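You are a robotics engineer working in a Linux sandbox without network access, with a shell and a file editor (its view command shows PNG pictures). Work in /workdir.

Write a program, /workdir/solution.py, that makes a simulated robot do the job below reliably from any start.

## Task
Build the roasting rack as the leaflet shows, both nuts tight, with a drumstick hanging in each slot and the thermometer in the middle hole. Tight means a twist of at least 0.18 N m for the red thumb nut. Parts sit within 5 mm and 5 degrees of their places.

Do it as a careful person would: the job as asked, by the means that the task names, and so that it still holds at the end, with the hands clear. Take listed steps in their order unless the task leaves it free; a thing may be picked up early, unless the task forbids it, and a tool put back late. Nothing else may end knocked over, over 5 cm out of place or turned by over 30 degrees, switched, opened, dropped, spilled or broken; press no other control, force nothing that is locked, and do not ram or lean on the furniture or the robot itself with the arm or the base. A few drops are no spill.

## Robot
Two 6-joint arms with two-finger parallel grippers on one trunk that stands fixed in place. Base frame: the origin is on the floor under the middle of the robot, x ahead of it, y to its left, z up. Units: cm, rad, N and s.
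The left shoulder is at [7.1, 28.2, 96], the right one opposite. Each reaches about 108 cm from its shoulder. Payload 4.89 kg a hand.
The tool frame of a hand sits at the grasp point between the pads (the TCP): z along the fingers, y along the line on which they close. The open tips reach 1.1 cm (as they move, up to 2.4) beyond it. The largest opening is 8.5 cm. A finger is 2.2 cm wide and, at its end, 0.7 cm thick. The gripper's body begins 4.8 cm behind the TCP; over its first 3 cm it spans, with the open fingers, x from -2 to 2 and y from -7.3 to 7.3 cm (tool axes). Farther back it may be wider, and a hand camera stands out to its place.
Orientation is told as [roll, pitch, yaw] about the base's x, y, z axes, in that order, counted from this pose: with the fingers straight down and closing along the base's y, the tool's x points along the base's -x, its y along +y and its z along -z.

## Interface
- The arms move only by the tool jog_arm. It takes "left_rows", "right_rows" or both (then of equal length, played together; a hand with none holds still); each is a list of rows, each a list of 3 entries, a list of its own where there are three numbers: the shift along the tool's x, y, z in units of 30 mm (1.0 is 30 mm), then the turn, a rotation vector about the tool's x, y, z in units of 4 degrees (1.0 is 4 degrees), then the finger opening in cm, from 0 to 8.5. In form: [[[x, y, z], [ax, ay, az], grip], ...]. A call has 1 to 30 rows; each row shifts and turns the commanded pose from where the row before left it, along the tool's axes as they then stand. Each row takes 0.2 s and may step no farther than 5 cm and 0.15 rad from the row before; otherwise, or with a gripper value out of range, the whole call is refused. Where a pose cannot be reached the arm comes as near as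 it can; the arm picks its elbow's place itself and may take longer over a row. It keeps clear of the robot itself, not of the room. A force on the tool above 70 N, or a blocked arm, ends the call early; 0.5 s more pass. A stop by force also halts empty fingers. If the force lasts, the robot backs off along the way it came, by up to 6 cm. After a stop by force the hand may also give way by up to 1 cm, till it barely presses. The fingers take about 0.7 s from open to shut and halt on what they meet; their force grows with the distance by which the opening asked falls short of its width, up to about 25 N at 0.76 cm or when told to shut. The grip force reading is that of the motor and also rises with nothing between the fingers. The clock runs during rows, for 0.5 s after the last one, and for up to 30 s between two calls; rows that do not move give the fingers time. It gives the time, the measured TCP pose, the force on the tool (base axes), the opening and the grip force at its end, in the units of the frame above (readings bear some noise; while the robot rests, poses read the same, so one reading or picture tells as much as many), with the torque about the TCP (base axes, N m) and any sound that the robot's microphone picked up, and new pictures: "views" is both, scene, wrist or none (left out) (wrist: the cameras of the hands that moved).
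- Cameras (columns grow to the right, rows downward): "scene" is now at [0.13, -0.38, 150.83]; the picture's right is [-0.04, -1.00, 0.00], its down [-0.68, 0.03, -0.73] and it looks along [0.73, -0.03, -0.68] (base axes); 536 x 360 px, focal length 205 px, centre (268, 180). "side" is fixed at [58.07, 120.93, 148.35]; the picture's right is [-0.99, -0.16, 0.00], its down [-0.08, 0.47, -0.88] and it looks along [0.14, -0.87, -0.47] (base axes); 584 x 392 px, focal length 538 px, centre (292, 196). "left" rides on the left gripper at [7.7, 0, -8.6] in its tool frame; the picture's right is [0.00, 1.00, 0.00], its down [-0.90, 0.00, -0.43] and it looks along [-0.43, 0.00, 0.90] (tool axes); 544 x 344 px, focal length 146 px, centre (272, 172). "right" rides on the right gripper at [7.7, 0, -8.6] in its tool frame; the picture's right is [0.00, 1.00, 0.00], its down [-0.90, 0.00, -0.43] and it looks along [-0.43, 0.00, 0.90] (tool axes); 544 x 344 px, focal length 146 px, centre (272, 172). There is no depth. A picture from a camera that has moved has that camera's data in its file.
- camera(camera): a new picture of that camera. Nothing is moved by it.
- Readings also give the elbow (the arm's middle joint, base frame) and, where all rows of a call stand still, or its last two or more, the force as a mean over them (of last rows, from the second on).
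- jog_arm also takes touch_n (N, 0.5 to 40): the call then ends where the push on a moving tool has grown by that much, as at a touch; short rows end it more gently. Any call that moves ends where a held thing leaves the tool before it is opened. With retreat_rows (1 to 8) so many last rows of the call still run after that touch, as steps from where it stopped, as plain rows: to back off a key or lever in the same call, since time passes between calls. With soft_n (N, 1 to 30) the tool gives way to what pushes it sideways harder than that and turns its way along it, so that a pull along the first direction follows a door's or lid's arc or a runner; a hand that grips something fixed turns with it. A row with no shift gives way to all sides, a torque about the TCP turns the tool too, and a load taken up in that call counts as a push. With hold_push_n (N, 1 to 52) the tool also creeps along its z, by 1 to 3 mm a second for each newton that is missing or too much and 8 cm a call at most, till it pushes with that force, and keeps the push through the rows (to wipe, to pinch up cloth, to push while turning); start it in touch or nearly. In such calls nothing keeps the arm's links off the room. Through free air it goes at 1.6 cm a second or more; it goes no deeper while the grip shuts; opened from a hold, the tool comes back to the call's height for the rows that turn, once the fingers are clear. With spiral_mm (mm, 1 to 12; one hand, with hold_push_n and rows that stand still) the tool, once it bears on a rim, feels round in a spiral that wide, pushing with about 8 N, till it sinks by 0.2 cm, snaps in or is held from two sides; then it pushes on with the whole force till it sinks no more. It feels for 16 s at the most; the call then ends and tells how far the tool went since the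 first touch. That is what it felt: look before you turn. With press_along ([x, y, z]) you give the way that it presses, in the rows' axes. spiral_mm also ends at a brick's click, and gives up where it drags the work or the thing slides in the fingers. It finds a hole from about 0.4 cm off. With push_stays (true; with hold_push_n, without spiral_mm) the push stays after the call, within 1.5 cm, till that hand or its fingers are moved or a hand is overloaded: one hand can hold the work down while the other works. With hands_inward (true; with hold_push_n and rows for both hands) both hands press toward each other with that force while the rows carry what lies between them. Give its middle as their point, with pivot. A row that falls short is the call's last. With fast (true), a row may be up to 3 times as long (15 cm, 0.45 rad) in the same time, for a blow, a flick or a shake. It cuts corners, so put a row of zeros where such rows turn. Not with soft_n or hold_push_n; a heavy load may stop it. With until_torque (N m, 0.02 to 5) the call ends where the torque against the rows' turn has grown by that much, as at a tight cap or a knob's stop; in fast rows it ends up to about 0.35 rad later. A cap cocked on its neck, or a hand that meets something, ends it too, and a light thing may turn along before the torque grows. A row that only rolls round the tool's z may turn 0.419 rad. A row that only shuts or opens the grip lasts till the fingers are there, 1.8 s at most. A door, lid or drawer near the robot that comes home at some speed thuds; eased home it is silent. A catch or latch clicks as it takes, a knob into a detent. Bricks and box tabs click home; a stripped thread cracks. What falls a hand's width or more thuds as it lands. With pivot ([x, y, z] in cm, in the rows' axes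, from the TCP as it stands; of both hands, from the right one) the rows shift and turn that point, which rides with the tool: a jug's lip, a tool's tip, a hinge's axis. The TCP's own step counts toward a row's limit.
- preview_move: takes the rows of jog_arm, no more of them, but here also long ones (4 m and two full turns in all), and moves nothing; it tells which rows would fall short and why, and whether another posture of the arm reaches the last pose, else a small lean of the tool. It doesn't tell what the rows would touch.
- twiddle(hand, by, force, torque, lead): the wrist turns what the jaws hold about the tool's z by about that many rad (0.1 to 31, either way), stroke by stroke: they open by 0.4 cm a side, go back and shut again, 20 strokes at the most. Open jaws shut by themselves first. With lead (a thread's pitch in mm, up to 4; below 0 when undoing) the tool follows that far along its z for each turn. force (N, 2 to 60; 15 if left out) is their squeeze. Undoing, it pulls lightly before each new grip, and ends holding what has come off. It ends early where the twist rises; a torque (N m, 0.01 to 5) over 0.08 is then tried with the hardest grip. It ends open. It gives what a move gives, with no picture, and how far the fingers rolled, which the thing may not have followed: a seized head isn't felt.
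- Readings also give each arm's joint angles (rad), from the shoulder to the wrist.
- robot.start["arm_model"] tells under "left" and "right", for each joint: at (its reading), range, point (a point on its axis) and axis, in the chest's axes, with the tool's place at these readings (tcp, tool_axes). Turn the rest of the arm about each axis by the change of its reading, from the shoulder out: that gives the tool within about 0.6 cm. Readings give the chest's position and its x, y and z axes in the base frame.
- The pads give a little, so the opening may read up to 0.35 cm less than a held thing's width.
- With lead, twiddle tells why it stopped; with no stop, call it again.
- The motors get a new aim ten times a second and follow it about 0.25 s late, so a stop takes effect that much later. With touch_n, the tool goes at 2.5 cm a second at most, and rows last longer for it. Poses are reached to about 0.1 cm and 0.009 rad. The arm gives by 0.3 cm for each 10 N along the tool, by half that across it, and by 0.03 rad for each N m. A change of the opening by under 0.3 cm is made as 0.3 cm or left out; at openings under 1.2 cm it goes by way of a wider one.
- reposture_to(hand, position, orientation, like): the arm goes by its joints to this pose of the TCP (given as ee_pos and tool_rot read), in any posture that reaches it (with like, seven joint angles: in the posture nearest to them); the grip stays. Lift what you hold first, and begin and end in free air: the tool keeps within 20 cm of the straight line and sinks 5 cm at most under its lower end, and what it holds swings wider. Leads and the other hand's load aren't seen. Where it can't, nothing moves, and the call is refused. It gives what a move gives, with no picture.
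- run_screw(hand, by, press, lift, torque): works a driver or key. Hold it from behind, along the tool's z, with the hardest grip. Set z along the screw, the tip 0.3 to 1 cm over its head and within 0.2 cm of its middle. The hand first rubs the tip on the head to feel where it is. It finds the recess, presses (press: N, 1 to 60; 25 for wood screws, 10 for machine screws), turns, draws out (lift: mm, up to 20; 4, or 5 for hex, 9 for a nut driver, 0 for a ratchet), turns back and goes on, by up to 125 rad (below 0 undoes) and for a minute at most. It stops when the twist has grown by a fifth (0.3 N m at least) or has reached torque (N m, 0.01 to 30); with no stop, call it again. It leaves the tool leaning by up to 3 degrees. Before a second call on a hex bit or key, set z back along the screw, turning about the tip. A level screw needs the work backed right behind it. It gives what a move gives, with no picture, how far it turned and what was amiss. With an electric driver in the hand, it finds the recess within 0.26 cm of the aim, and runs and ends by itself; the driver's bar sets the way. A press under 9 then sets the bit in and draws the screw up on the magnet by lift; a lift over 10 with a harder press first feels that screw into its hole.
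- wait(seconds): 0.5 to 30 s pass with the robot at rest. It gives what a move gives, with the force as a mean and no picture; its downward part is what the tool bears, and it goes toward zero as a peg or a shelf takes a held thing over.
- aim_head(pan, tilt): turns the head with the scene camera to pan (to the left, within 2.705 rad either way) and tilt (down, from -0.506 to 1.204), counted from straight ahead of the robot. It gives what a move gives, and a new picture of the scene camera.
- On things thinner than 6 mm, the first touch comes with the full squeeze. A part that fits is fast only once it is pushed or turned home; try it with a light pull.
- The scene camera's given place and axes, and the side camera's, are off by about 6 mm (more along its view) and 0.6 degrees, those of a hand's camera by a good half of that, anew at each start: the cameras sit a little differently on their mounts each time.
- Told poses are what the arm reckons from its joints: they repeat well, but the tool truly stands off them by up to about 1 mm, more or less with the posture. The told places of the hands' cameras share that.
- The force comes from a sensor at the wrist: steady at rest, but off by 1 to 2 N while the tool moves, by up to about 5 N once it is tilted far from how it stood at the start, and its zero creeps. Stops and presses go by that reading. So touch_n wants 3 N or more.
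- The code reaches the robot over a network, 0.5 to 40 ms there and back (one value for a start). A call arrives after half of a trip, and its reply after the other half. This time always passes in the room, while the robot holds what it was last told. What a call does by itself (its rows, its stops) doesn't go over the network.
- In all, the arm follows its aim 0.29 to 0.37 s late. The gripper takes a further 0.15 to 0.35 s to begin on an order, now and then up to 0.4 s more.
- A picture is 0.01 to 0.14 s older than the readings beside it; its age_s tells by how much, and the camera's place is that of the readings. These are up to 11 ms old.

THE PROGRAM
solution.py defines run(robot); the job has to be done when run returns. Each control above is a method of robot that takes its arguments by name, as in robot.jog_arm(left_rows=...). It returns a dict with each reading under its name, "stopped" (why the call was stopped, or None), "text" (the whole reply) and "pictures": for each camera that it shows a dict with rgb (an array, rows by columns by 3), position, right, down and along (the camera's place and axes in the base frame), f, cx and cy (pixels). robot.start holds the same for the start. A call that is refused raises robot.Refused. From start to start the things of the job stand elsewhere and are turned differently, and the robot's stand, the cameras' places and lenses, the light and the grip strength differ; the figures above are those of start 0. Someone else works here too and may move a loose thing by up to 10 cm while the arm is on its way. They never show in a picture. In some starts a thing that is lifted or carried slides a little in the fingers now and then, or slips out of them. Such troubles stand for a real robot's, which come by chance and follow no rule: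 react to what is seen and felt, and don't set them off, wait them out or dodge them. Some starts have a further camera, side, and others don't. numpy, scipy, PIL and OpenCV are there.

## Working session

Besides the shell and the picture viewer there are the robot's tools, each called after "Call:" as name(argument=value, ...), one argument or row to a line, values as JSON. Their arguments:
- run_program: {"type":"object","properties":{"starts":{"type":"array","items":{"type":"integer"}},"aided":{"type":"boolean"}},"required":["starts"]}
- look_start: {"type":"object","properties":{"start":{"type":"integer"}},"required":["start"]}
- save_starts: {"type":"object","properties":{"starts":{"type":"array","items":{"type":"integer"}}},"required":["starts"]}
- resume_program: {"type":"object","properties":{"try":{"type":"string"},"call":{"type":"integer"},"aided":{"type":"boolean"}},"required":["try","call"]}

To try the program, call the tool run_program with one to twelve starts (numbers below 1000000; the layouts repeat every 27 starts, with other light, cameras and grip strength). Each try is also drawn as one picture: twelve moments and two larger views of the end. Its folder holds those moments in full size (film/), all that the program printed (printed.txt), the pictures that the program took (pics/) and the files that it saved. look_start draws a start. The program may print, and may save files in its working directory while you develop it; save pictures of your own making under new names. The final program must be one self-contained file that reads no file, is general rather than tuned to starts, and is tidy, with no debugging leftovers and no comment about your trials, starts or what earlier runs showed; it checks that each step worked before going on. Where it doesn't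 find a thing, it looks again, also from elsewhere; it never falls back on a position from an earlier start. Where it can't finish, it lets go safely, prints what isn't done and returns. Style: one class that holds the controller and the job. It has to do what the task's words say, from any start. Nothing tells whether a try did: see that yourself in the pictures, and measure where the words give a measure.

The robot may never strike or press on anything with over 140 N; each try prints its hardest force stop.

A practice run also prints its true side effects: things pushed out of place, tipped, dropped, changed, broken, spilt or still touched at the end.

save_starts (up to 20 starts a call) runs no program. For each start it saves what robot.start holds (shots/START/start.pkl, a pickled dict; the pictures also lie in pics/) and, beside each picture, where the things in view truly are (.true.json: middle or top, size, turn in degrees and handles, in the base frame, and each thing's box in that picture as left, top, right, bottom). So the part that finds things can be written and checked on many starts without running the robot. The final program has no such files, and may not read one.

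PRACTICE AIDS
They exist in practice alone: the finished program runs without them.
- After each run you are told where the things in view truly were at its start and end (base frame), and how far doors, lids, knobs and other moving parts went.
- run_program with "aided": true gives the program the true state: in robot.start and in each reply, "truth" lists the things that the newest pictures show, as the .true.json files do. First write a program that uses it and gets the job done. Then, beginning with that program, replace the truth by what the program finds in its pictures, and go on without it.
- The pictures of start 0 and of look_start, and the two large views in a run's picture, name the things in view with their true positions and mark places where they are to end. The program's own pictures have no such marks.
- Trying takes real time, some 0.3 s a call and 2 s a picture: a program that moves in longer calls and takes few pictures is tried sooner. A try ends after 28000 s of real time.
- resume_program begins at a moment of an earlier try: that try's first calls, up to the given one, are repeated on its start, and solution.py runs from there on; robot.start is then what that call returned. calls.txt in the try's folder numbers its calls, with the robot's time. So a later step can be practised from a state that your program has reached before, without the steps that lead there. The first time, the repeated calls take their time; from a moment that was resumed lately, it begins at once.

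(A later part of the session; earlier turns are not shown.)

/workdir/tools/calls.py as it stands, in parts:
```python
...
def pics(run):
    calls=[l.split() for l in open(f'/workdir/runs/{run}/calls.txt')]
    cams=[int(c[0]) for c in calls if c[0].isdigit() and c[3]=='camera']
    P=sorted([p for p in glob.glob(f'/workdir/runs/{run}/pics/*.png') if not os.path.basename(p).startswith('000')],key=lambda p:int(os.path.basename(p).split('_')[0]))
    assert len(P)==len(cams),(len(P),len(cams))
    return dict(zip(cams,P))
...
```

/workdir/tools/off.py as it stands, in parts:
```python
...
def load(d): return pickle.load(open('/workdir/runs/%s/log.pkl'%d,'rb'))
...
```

Call:
run_program(
  starts=[239,240,241,248,251,257,264,269],
)

```text
start 239: the program ran to its end; ended at 1335 s after 657 calls; force stops 0; side effects: none; picture: runs/056_start239/film.png
truly, at the start (base frame, cm): rack post middle [70.5, 39.5, 84.6], turned -90.0 degrees; rack post middle [70.5, 32.5, 84.6], turned -90.0 degrees; slotted rail middle [97.0, 1.0, 77.0], turned -90.0 degrees; spiced drumstick middle [87.0, 41.0, 77.9], turned -90.0 degrees; spiced drumstick middle [87.0, 34.4, 77.9], turned -90.0 degrees; spiced drumstick middle [87.0, 27.8, 77.9], turned -90.0 degrees; spiced drumstick middle [87.0, -25.8, 77.9], turned -90.0 degrees; spiced drumstick middle [87.0, -32.4, 77.9], turned -90.0 degrees; spiced drumstick middle [87.0, -39.0, 77.9], turned -90.0 degrees; oven thermometer middle [70.5, -37.5, 80.1], turned -90.0 degrees; red thumb nut middle [69.9, -10.7, 76.2], turned -26.0 degrees; red thumb nut middle [71.2, -25.6, 76.2], turned 73.0 degrees; ribbed meat tray middle [87.0, -32.4, 76.3], turned -90.0 degrees; ribbed meat tray middle [87.0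, 34.4, 76.3], turned -90.0 degrees
truly, at the end (base frame, cm): rack post middle [84.1, 19.6, 84.6], turned -92.0 degrees; rack post middle [84.2, -17.5, 84.6], turned -91.0 degrees; slotted rail middle [83.9, 1.0, 92.5], turned -90.0 degrees; spiced drumstick middle [83.0, 3.8, 87.8], turned -86.0 degrees; spiced drumstick middle [82.9, 9.5, 87.8], turned -68.0 degrees; spiced drumstick middle [82.9, 15.2, 87.8], turned -69.0 degrees; spiced drumstick middle [83.0, -13.1, 87.8], turned -80.0 degrees; spiced drumstick middle [83.0, -7.6, 87.8], turned -73.0 degrees; spiced drumstick middle [83.0, -1.9, 87.8], turned -63.0 degrees; oven thermometer middle [85.6, 1.1, 89.9], turned -90.0 degrees; red thumb nut middle [84.1, 19.6, 93.5], turned -34.0 degrees; red thumb nut middle [84.2, -17.5, 93.5], turned 50.0 degrees
The rack is built.

start 240: the program ran to its end; ended at 1317 s after 629 calls; force stops 0; side effects: none; picture: runs/056_start240/film.png
truly, at the start (base frame, cm): rack post middle [70.5, 39.5, 84.6], turned -90.0 degrees; rack post middle [70.5, 32.5, 84.6], turned -90.0 degrees; slotted rail middle [97.0, 1.0, 77.0], turned -90.0 degrees; spiced drumstick middle [87.0, 41.0, 77.9], turned -90.0 degrees; spiced drumstick middle [87.0, 34.4, 77.9], turned -90.0 degrees; spiced drumstick middle [87.0, 27.8, 77.9], turned -90.0 degrees; spiced drumstick middle [87.0, -25.8, 77.9], turned -90.0 degrees; spiced drumstick middle [87.0, -32.4, 77.9], turned -90.0 degrees; spiced drumstick middle [87.0, -39.0, 77.9], turned -90.0 degrees; oven thermometer middle [70.5, -37.5, 80.1], turned -90.0 degrees; red thumb nut middle [73.6, -17.7, 76.2], turned -58.0 degrees; red thumb nut middle [71.2, -8.9, 76.2], turned 17.0 degrees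; ribbed meat tray middle [87.0, 34.4, 76.3], turned -90.0 degrees
truly, at the end (base frame, cm): rack post middle [84.1, 19.9, 84.6], turned -92.0 degrees; rack post middle [84.2, -17.3, 84.6], turned -91.0 degrees; slotted rail middle [84.0, 1.2, 92.5], turned -89.0 degrees; spiced drumstick middle [83.0, 4.1, 87.8], turned -93.0 degrees; spiced drumstick middle [83.0, 9.8, 87.8], turned -76.0 degrees; spiced drumstick middle [82.9, 15.6, 87.8], turned -77.0 degrees; spiced drumstick middle [83.2, -13.1, 87.8], turned -74.0 degrees; spiced drumstick middle [83.1, -7.3, 87.8], turned -79.0 degrees; spiced drumstick middle [83.1, -1.7, 87.8], turned -63.0 degrees; oven thermometer middle [85.7, 1.2, 89.9], turned -89.0 degrees; red thumb nut middle [84.2, -17.3, 93.5], turned -78.0 degrees; red thumb nut middle [84.1, 19.9, 93.5], turned 3.0 degrees
The rack is built.

start 241: the program ran to its end; ended at 1412 s after 668 calls; force stops 0; side effects: none; picture: runs/056_start241/film.png
truly, at the start (base frame, cm): rack post middle [75.5, 34.5, 84.6], turned -90.0 degrees; rack post middle [75.5, 27.5, 84.6], turned -90.0 degrees; slotted rail middle [102.0, -4.0, 77.0], turned -90.0 degrees; spiced drumstick middle [92.0, 36.0, 77.9], turned -90.0 degrees; spiced drumstick middle [92.0, 29.4, 77.9], turned -90.0 degrees; spiced drumstick middle [92.0, 22.8, 77.9], turned -90.0 degrees; spiced drumstick middle [92.0, -30.8, 77.9], turned -90.0 degrees; spiced drumstick middle [92.0, -37.4, 77.9], turned -90.0 degrees; spiced drumstick middle [92.0, -44.0, 77.9], turned -90.0 degrees; oven thermometer middle [75.5, -42.5, 80.1], turned -90.0 degrees; red thumb nut middle [72.3, 0.3, 76.2], turned -29.0 degrees; red thumb nut middle [80.1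, -31.7, 76.2], turned -43.0 degrees; ribbed meat tray middle [92.0, 29.4, 76.3], turned -90.0 degrees
truly, at the end (base frame, cm): rack post middle [88.9, 14.8, 84.6], turned -91.0 degrees; rack post middle [89.2, -22.4, 84.6], turned -91.0 degrees; slotted rail middle [88.9, -3.7, 92.5], turned -90.0 degrees; spiced drumstick middle [87.9, -0.8, 87.8], turned -86.0 degrees; spiced drumstick middle [87.9, 4.9, 87.8], turned -69.0 degrees; spiced drumstick middle [87.8, 10.5, 87.8], turned -69.0 degrees; spiced drumstick middle [88.0, -17.9, 87.8], turned -87.0 degrees; spiced drumstick middle [88.0, -12.1, 87.8], turned -87.0 degrees; spiced drumstick middle [87.9, -6.6, 87.8], turned -68.0 degrees; oven thermometer middle [90.8, -3.6, 89.9], turned -89.0 degrees; red thumb nut middle [88.9, 14.8, 93.5], turned -91.0 degrees; red thumb nut middle [89.2, -22.4, 93.5], turned -62.0 degrees
The rack is built.

start 248: the program ran to its end; ended at 1442 s after 702 calls; force stops 0; side effects: none; picture: runs/056_start248/film.png
truly, at the start (base frame, cm): rack post middle [75.5, 34.5, 84.6], turned -90.0 degrees; rack post middle [75.5, 27.5, 84.6], turned -90.0 degrees; slotted rail middle [102.0, -4.0, 77.0], turned -90.0 degrees; spiced drumstick middle [92.0, 36.0, 77.9], turned -90.0 degrees; spiced drumstick middle [92.0, 29.4, 77.9], turned -90.0 degrees; spiced drumstick middle [92.0, 22.8, 77.9], turned -90.0 degrees; spiced drumstick middle [92.0, -30.8, 77.9], turned -90.0 degrees; spiced drumstick middle [92.0, -37.4, 77.9], turned -90.0 degrees; spiced drumstick middle [92.0, -44.0, 77.9], turned -90.0 degrees; oven thermometer middle [75.5, -42.5, 80.1], turned -90.0 degrees; red thumb nut middle [104.3, -33.1, 76.2], turned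 -124.0 degrees; red thumb nut middle [71.4, -25.1, 76.2], turned -86.0 degrees; right grocery cupboard drawer middle [23.8, 78.7, 78.3], slid to 0.0 (shut 0.0, open 36.0); ribbed meat tray middle [92.0, -37.4, 76.3], turned -90.0 degrees; white prep board middle [88.0, -4.0, 78.4], turned -90.0 degrees; drip pan middle [89.5, -4.0, 77.2], turned -90.0 degrees
truly, at the end (base frame, cm): rack post middle [89.2, 14.7, 84.6], turned -91.0 degrees; rack post middle [89.2, -22.5, 84.6], turned -91.0 degrees; slotted rail middle [88.9, -3.8, 92.5], turned -90.0 degrees; spiced drumstick middle [87.9, -1.1, 87.8], turned -87.0 degrees; spiced drumstick middle [87.9, 4.6, 87.8], turned -63.0 degrees; spiced drumstick middle [87.9, 10.3, 87.8], turned -66.0 degrees; spiced drumstick middle [88.0, -17.9, 87.8], turned -75.0 degrees; spiced drumstick middle [88.0, -12.3, 87.8], turned -89.0 degrees; spiced drumstick middle [88.0, -6.7, 87.8], turned -64.0 degrees; oven thermometer middle [90.7, -3.8, 89.9], turned -90.0 degrees; red thumb nut middle [89.1, 14.7, 93.5], turned -143.0 degrees; red thumb nut middle [89.1, -22.6, 93.5], turned -103.0 degrees
truly, parts that move: right grocery cupboard drawer slides from 0 (shut) to 360 (open) mm: 0 at the start, 0 to 0 on the way, 0 at the end
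The rack is built.

start 251: the program ran to its end; ended at 1322 s after 636 calls; force stops 0; side effects: none; picture: runs/056_start251/film.png
truly, at the start (base frame, cm): rack post middle [75.5, 34.5, 84.6], turned -90.0 degrees; rack post middle [75.5, 27.5, 84.6], turned -90.0 degrees; slotted rail middle [102.0, -4.0, 77.0], turned -90.0 degrees; spiced drumstick middle [92.0, 36.0, 77.9], turned -90.0 degrees; spiced drumstick middle [92.0, 29.4, 77.9], turned -90.0 degrees; spiced drumstick middle [92.0, 22.8, 77.9], turned -90.0 degrees; spiced drumstick middle [92.0, -30.8, 77.9], turned -90.0 degrees; spiced drumstick middle [92.0, -37.4, 77.9], turned -90.0 degrees; spiced drumstick middle [92.0, -44.0, 77.9], turned -90.0 degrees; oven thermometer middle [75.5, -42.5, 80.1], turned -90.0 degrees; red thumb nut middle [77.4, -10.8, 76.2], turned -85.0 degrees; red thumb nut middle [72.8, -14.0, 76.2], turned -82.0 degrees
truly, at the end (base frame, cm): rack post middle [89.0, 14.8, 84.6], turned -91.0 degrees; rack post middle [89.2, -22.4, 84.6], turned -91.0 degrees; slotted rail middle [88.8, -3.8, 92.5], turned -89.0 degrees; spiced drumstick middle [87.9, -1.0, 87.8], turned -81.0 degrees; spiced drumstick middle [87.8, 4.7, 87.8], turned -62.0 degrees; spiced drumstick middle [87.7, 10.4, 87.8], turned -69.0 degrees; spiced drumstick middle [88.1, -18.0, 87.8], turned -86.0 degrees; spiced drumstick middle [88.0, -12.2, 87.8], turned -81.0 degrees; spiced drumstick middle [88.0, -6.6, 87.8], turned -65.0 degrees; oven thermometer middle [90.6, -3.8, 90.0], turned -89.0 degrees; red thumb nut middle [88.9, 14.8, 93.5], turned -103.0 degrees; red thumb nut middle [89.1, -22.4, 93.5], turned -106.0 degrees
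The rack is built.

start 257: the program ran to its end; ended at 1479 s after 693 calls; force stops 0; side effects: none; picture: runs/056_start257/film.png
truly, at the start (base frame, cm): rack post middle [75.5, 44.5, 84.6], turned -90.0 degrees; rack post middle [75.5, 37.5, 84.6], turned -90.0 degrees; slotted rail middle [102.0, 6.0, 77.0], turned -90.0 degrees; spiced drumstick middle [92.0, 46.0, 77.9], turned -90.0 degrees; spiced drumstick middle [92.0, 39.4, 77.9], turned -90.0 degrees; spiced drumstick middle [92.0, 32.8, 77.9], turned -90.0 degrees; spiced drumstick middle [92.0, -20.8, 77.9], turned -90.0 degrees; spiced drumstick middle [92.0, -27.4, 77.9], turned -90.0 degrees; spiced drumstick middle [92.0, -34.0, 77.9], turned -90.0 degrees; oven thermometer middle [75.5, -32.5, 80.1], turned -90.0 degrees; red thumb nut middle [71.0, -25.5, 76.2], turned -29.0 degrees; red thumb nut middle [70.4, 7.6, 76.2], turned -149.0 degrees; ribbed meat tray middle [92.0, 39.4, 76.3], turned -90.0 degrees
truly, at the end (base frame, cm): rack post middle [84.7, 30.1, 84.6], turned -85.0 degrees; rack post middle [88.3, -6.8, 84.6], turned -86.0 degrees; slotted rail middle [86.3, 11.6, 92.5], turned -84.0 degrees; spiced drumstick middle [90.5, 50.1, 77.9], turned -87.0 degrees; spiced drumstick middle [90.8, 43.5, 77.9], turned -87.0 degrees; spiced drumstick middle [91.2, 36.9, 77.9], turned -87.0 degrees; spiced drumstick middle [86.7, -2.6, 87.8], turned -75.0 degrees; spiced drumstick middle [86.1, 3.1, 87.8], turned -72.0 degrees; spiced drumstick middle [85.6, 8.7, 87.8], turned -63.0 degrees; oven thermometer middle [75.5, -32.5, 80.1], turned -90.0 degrees; red thumb nut middle [88.3, -6.8, 93.5], turned -37.0 degrees; red thumb nut middle [84.8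, 30.0, 93.5], turned 134.0 degrees; ribbed meat tray middle [90.8, 43.5, 76.3], turned -87.0 degrees; drip pan middle [86.8, 11.7, 77.2], turned -84.0 degrees; white prep board middle [88.0, 6.0, 78.4], turned -90.0 degrees; rack leaflet middle [123.3, 8.9, 87.3], turned -96.0 degrees
Trouble with the left nut: the nut 1 did not catch its thread.
Trouble with the left nut: the nut 1 slipped out of the fingers.
Trouble with the drumstick in slot 4: the left arm has no clear way.
Trouble with the drumstick in slot 4: the left arm has no clear way.
Trouble with the drumstick in slot 4: the left arm has no clear way.
Trouble with the drumstick in slot 4: the left arm has no clear way.
Trouble with the drumstick in slot 4: the left arm has no clear way.
Trouble with the drumstick in slot 4: the left arm has no clear way.
Trouble with the drumstick in slot 4: the left arm has no clear way.
Stopped, as the drumstick in slot 4 failed again and again. Not done: the drumstick in slot 4, the drumstick in slot 5, the drumstick in slot 6, the thermometer.

start 264: the program ran to its end; ended at 1537 s after 729 calls; force stops 0; side effects: none; picture: runs/056_start264/film.png
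truly, at the start (base frame, cm): rack post middle [75.5, 44.5, 84.6], turned -90.0 degrees; rack post middle [75.5, 37.5, 84.6], turned -90.0 degrees; slotted rail middle [102.0, 6.0, 77.0], turned -90.0 degrees; spiced drumstick middle [92.0, 46.0, 77.9], turned -90.0 degrees; spiced drumstick middle [92.0, 39.4, 77.9], turned -90.0 degrees; spiced drumstick middle [92.0, 32.8, 77.9], turned -90.0 degrees; spiced drumstick middle [92.0, -20.8, 77.9], turned -90.0 degrees; spiced drumstick middle [92.0, -27.4, 77.9], turned -90.0 degrees; spiced drumstick middle [92.0, -34.0, 77.9], turned -90.0 degrees; oven thermometer middle [75.5, -32.5, 80.1], turned -90.0 degrees; red thumb nut middle [73.2, 0.6, 76.2], turned -35.0 degrees; red thumb nut middle [76.8, -12.4, 76.2], turned 104.0 degrees
truly, at the end (base frame, cm): rack post middle [89.1, 24.4, 84.6], turned -90.0 degrees; rack post middle [89.4, -12.7, 84.6], turned -90.0 degrees; slotted rail middle [88.9, 5.8, 92.5], turned -90.0 degrees; spiced drumstick middle [88.0, 8.7, 87.8], turned -81.0 degrees; spiced drumstick middle [87.9, 14.3, 87.8], turned -63.0 degrees; spiced drumstick middle [87.7, 20.0, 87.8], turned -73.0 degrees; spiced drumstick middle [88.1, -8.3, 87.8], turned -86.0 degrees; spiced drumstick middle [88.0, -2.6, 87.8], turned -85.0 degrees; spiced drumstick middle [88.0, 3.1, 87.8], turned -68.0 degrees; oven thermometer middle [90.6, 5.8, 90.0], turned -95.0 degrees; red thumb nut middle [89.0, 24.3, 93.5], turned -23.0 degrees; red thumb nut middle [89.3, -12.6, 93.5], turned -16.0 degrees
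The rack is built.

start 269: the program ran to its end; ended at 1323 s after 625 calls; force stops 0; side effects: none; picture: runs/056_start269/film.png
truly, at the start (base frame, cm): rack post middle [75.5, 49.5, 84.6], turned -90.0 degrees; rack post middle [75.5, 42.5, 84.6], turned -90.0 degrees; slotted rail middle [102.0, 11.0, 77.0], turned -90.0 degrees; spiced drumstick middle [92.0, 51.0, 77.9], turned -90.0 degrees; spiced drumstick middle [92.0, 44.4, 77.9], turned -90.0 degrees; spiced drumstick middle [92.0, 37.8, 77.9], turned -90.0 degrees; spiced drumstick middle [92.0, -15.8, 77.9], turned -90.0 degrees; spiced drumstick middle [92.0, -22.4, 77.9], turned -90.0 degrees; spiced drumstick middle [92.0, -29.0, 77.9], turned -90.0 degrees; oven thermometer middle [75.5, -27.5, 80.1], turned -90.0 degrees; red thumb nut middle [77.5, 13.6, 76.2], turned -112.0 degrees; red thumb nut middle [72.1, 12.7, 76.2], turned 110.0 degrees; ribbed meat tray middle [92.0, -22.4, 76.3], turned -90.0 degrees
truly, at the end (base frame, cm): rack post middle [89.2, 29.7, 84.6], turned -92.0 degrees; rack post middle [89.1, -7.5, 84.6], turned -92.0 degrees; slotted rail middle [88.8, 11.0, 92.5], turned -90.0 degrees; spiced drumstick middle [87.9, 13.8, 87.8], turned -88.0 degrees; spiced drumstick middle [87.9, 19.5, 87.8], turned -65.0 degrees; spiced drumstick middle [87.9, 25.2, 87.8], turned -64.0 degrees; spiced drumstick middle [87.9, -3.1, 87.8], turned -80.0 degrees; spiced drumstick middle [87.9, 8.1, 87.8], turned -87.0 degrees; spiced drumstick middle [87.9, 2.5, 87.8], turned -63.0 degrees; oven thermometer middle [90.5, 11.1, 89.9], turned -90.0 degrees; red thumb nut middle [89.1, 29.7, 93.5], turned -135.0 degrees; red thumb nut middle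 [89.1, -7.5, 93.5], turned 14.0 degrees
The rack is built.
```

```bash
cd /workdir; grep -n twiddle runs/056_start257/calls.txt; python - <<'E'
import sys,json,numpy as np
sys.path.insert(0,'/workdir/tools')
from calls import pics
for c,p in pics('056_start257').items():
    if 170<c:
        j=json.load(open(p[:-4]+'.json')); print(c,p.split('/')[-1][4:5],np.round(j['position'],1),end=' | ')
E
sed -n '225,460p' runs/056_start257/calls.txt | awk '{printf "%s %s; ",$1,substr($4,1,1)}'
```

```text
225:225 439.9 s twiddle
229:229 508.7 s twiddle
233:233 549.6 s twiddle
497:497 1090.3 s twiddle
498:498 1152.1 s twiddle
499:499 1178.4 s twiddle
174 l [ 80.5   6.1 107.7] | 177 l [ 85.7   6.1 107.1] | 184 l [ 82.2   6.  109.1] | 187 r [ 63.3 -25.5  93.1] | 190 r [ 63.4 -25.4  90.1] | 200 r [ 81.1 -12.4 105.7] | 202 l [ 74.6   5.6 100.6] | 205 r [ 81.1 -12.4 105. ] | 207 l [ 74.6   5.6 100.6] | 238 r [ 81.3 -15.8 106.4] | 241 l [63.1  9.6 93.2] | 244 l [63.2  9.6 90.2] | 254 l [ 81.5  26.5 106.1] | 256 r [ 70.   10.9 100.5] | 259 l [ 81.8  26.7 105.3] | 261 r [ 70.   10.9 100.5] | 362 l [ 95.7  28.4 106. ] | 364 r [ 70.8   8.7 108.7] | 367 l [ 95.6  28.1 105.2] | 369 r [ 70.8   8.7 108.7] | 382 l [ 65.2  40.  108.4] | 385 l [ 78.1  50.9 107.8] | 388 l [ 79.8  35.9 108.6] | 391 l [ 81.3  37.7 108.6] | 394 l [ 71.3  14.  108.6] | 397 l [ 81.2  12.3 108.6] | 400 l [ 90.8  22.  111.7] | 404 r [ 64.5 -27.9 108.4] | 407 r [ 77.  -39.  107.8] | 410 r [ 79.1 -24.  108.6] | 413 r [ 80.8 -25.6 108.7] | 416 r [ 71.2  -1.9 108.5] | 419 r [ 80.9  -0.4 108.6] | 422 r [ 90.2 -10.1 111.7] | 426 l [ 59.2  44.2 108.4] | 429 l [ 70.9  56.1 107.9] | 432 l [ 74.1  41.4 108.6] | 435 l [ 76.4  42.5 108.6] | 438 l [ 68.2  18.7 108.6] | 441 l [ 77.3  17.2 108.6] | 444 l [ 86.1  27.8 111.7] | 448 l [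 71.2  33.  102.3] | 451 l [ 87.5  16.9 102.4] | 454 l [ 93.9  40.7 102.4] | 457 l [ 77.   30.2 111. ] | 460 l [ 77.1  30.2 108. ] | 469 l [ 77.2  29.4 106.3] | 471 r [ 70.3  12.2 100.8] | 474 l [ 77.   29.3 105.4] | 476 r [ 70.3  12.2 100.8] | 504 l [ 87.8  36.9 106.9] | 507 r [ 84.5 -30.3  94.8] | 510 r [ 83.9 -30.8  91.9] | 526 r [67.8  8.7 82. ] | 528 l [ 72.8  10.1 104.6] | 531 r [69.   8.6 81.8] | 533 l [ 72.8  10.1 104.6] | 537 l [ 72.8  10.1 104.6] | 539 r [73.3  8.5 81.7] | 553 r [68.6  8.6 89.6] | 555 l [ 83.3  22.4 101.4] | 559 r [ 84.4 -30.7  94.7] | 562 r [ 84.  -30.4  91.9] | 576 r [69.2  0.7 81.3] | 578 l [ 72.5   6.2 103.2] | 581 r [69.9  0.7 81.7] | 583 l [ 72.5   6.2 103.2] | 587 l [ 72.5   6.2 103.2] | 589 r [74.1  0.5 81.3] | 602 r [69.4  0.6 89.2] | 604 l [ 80.2  16.  101.3] | 608 r [ 84.4 -24.2  94.8] | 611 r [ 83.9 -23.7  91.8] | 626 r [69.7 -4.8 81.4] | 628 l [ 73.    0.5 103.2] | 631 r [70.4 -3.9 81.1] | 633 l [ 73.    0.5 103.2] | 637 l [ 73.    0.5 103.2] | 639 r [74.6 -3.8 81.3] | 652 r [70.  -3.9 89.1] | 654 l [ 80.9  10.4 101.4] | 658 l [84.5 42.4 94.8] | 661 l [ 59.   44.  108.4] | 664 l [ 70.6  56.1 107.8] | 667 l [ 73.8  41.4 108.6] | 670 l [ 76.2  42.4 108.6] | 673 l [ 68.   18.7 108.5] | 676 l [ 77.1  17.1 108.5] | 679 l [ 85.9  27.7 111.8] | 684 l [75.9 45.9 86.1] | 687 l [92.3 57.  86.2] | 690 l [89.5 40.  93.6] | 693 l [84.6 36.5 94.9] | 225 t; 226 j; 227 w; 228 j; 229 t; 230 j; 231 w; 232 j; 233 t; 234 j; 235 w; 236 j; 237 w; 238 c; 239 j; 240 w; 241 c; 242 j; 243 w; 244 c; 245 j; 246 j; 247 j; 248 w; 249 j; 250 j; 251 j; 252 j; 253 w; 254 c; 255 w; 256 c; 257 j; 258 w; 259 c; 260 w; 261 c; 262 j; 263 j; 264 j; 265 w; 266 j; 267 w; 268 j; 269 w; 270 j; 271 j; 272 j; 273 w; 274 j; 275 w; 276 j; 277 w; 278 j; 279 j; 280 j; 281 w; 282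 j; 283 w; 284 j; 285 w; 286 j; 287 j; 288 j; 289 w; 290 j; 291 w; 292 j; 293 w; 294 j; 295 j; 296 j; 297 w; 298 j; 299 w; 300 j; 301 w; 302 j; 303 j; 304 j; 305 w; 306 j; 307 w; 308 j; 309 w; 310 j; 311 j; 312 j; 313 w; 314 j; 315 w; 316 j; 317 w; 318 j; 319 j; 320 j; 321 w; 322 j; 323 w; 324 j; 325 w; 326 j; 327 j; 328 j; 329 w; 330 j; 331 w; 332 j; 333 w; 334 j; 335 j; 336 j; 337 w; 338 j; 339 w; 340 j; 341 w; 342 j; 343 j; 344 j; 345 w; 346 j; 347 w; 348 j; 349 w; 350 j; 351 j; 352 j; 353 w; 354 j; 355 w; 356 j; 357 w; 358 j; 359 j; 360 j; 361 w; 362 c; 363 w; 364 c; 365 j; 366 w; 367 c; 368 w; 369 c; 370 j; 371 j; 372 j; 373 w; 374 j; 375 w; 376 j; 377 w; 378 j; 379 j; 380 j; 381 w; 382 c; 383 j; 384 w; 385 c; 386 j; 387 w; 388 c; 389 j; 390 w; 391 c; 392 j; 393 w; 394 c; 395 j; 396 w; 397 c; 398 j; 399 w; 400 c; 401 j; 402 j; 403 w; 404 c; 405 j; 406 w; 407 c; 408 j; 409 w; 410 c; 411 j; 412 w; 413 c; 414 j; 415 w; 416 c; 417 j; 418 w; 419 c; 420 j; 421 w; 422 c; 423 j; 424 j; 425 w; 426 c; 427 j; 428 w; 429 c; 430 j; 431 w; 432 c; 433 j; 434 w; 435 c; 436 j; 437 w; 438 c; 439 j; 440 w; 441 c; 442 j; 443 w; 444 c; 445 j; 446 j; 447 w; 448 c; 449 j; 450 w; 451 c; 452 j; 453 w; 454 c; 455 j; 456 w; 457 c; 458 j; 459 w; 460 c; 
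```

View /workdir/runs/056_start257/film.png

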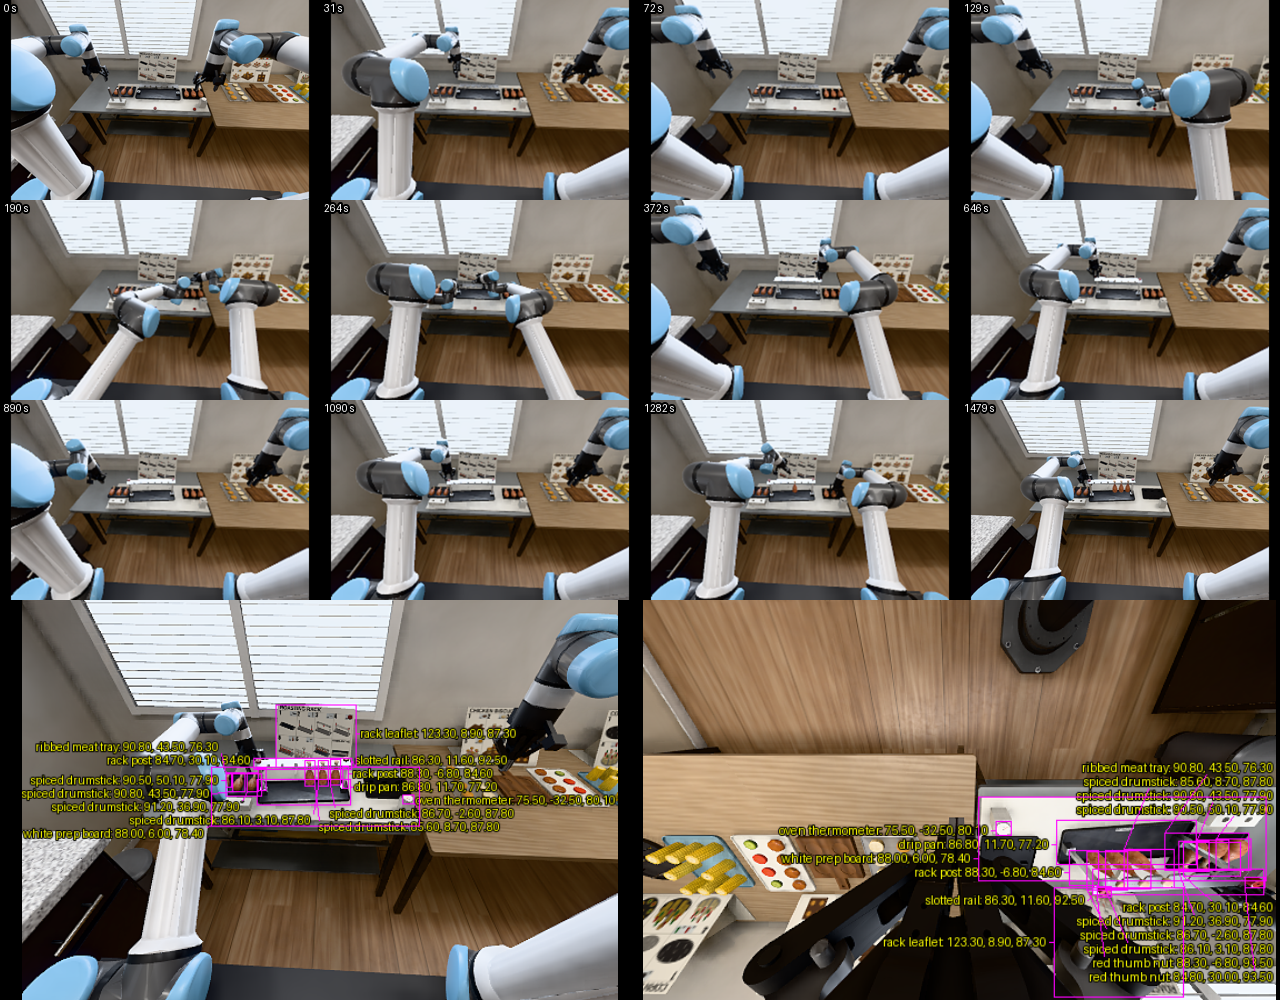

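```bash
cd /workdir && ls && ls runs 2>/dev/null | tail -20; cat tools/calls.py
```

```text
__pycache__
backup
dev
dev_collect.py
dev_survey.py
lib.py
pics
rack.py
runs
shots
solution.py
src
start0
tools
v
051_start323
052_start323
053_start323
054_start323
055_start232
055_start233
055_start234
055_start235
055_start236
055_start237
055_start238
055_start242
056_start239
056_start240
056_start241
056_start248
056_start251
056_start257
056_start264
056_start269
"calls.py RUN from to [cols] [scale]: montage of the pictures of those calls -> v/a.png"
import sys,glob,json,cv2,numpy as np,os
def pics(run):
    calls=[l.split() for l in open(f'/workdir/runs/{run}/calls.txt')]
    cams=[int(c[0]) for c in calls if c[0].isdigit() and c[3]=='camera']
    P=sorted([p for p in glob.glob(f'/workdir/runs/{run}/pics/*.png') if not os.path.basename(p).startswith('000')],key=lambda p:int(os.path.basename(p).split('_')[0]))
    assert len(P)==len(cams),(len(P),len(cams))
    return dict(zip(cams,P))
if __name__=='__main__':
    run,a,b=sys.argv[1],int(sys.argv[2]),int(sys.argv[3]); cols=int(sys.argv[4]) if len(sys.argv)>4 else 2; sc=float(sys.argv[5]) if len(sys.argv)>5 else 1
    ims=[]
    for c,p in pics(run).items():
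        if a<=c<=b:
            im=cv2.resize(cv2.imread(p),None,fx=sc,fy=sc,interpolation=cv2.INTER_CUBIC if sc>1 else cv2.INTER_AREA); j=json.load(open(p[:-4]+'.json'))
            cv2.putText(im,f'{c} {os.path.basename(p)}',(4,16),0,.55,(0,255,255),2); ims.append(im); print(c,p[-14:],np.round(j['position'],2),np.round(j['along'],2) if 'along' in j else list(j))
    while len(ims)%cols: ims.append(0*ims[0])
    cv2.imwrite('/workdir/v/a.png',np.vstack([np.hstack(ims[i:i+cols]) for i in range(0,len(ims),cols)]))
CORRECTION: short stroke still dented once (038_145). Testing level vs leaning grips (tools/griptest.py, run 039)
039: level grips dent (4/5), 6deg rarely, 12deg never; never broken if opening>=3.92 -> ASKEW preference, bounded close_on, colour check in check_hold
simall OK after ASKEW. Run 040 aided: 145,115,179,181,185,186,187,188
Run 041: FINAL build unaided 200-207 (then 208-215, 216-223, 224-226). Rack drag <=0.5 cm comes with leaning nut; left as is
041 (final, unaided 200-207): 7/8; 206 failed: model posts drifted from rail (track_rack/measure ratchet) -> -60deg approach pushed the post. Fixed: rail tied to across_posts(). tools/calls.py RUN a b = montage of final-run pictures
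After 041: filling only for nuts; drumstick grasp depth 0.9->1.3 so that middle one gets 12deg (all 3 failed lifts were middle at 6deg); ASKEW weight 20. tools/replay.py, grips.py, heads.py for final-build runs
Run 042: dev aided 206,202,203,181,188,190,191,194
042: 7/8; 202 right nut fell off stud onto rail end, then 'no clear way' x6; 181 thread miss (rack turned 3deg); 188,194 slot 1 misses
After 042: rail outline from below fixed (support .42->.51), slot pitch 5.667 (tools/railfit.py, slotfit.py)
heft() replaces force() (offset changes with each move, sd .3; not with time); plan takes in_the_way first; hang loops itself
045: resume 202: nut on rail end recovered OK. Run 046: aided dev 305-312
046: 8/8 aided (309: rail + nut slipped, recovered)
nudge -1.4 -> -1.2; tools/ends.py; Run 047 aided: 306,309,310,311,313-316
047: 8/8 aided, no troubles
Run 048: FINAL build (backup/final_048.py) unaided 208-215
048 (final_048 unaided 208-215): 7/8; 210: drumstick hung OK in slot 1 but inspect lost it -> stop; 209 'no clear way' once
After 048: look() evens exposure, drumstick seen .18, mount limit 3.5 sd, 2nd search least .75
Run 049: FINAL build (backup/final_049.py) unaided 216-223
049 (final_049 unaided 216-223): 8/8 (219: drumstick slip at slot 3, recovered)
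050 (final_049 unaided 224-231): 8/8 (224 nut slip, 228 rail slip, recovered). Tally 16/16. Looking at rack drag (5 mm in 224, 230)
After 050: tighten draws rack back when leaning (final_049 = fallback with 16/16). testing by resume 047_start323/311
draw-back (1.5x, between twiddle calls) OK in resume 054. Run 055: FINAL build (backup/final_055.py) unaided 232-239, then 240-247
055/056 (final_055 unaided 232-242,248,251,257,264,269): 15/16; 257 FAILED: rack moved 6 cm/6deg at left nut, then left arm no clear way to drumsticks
```

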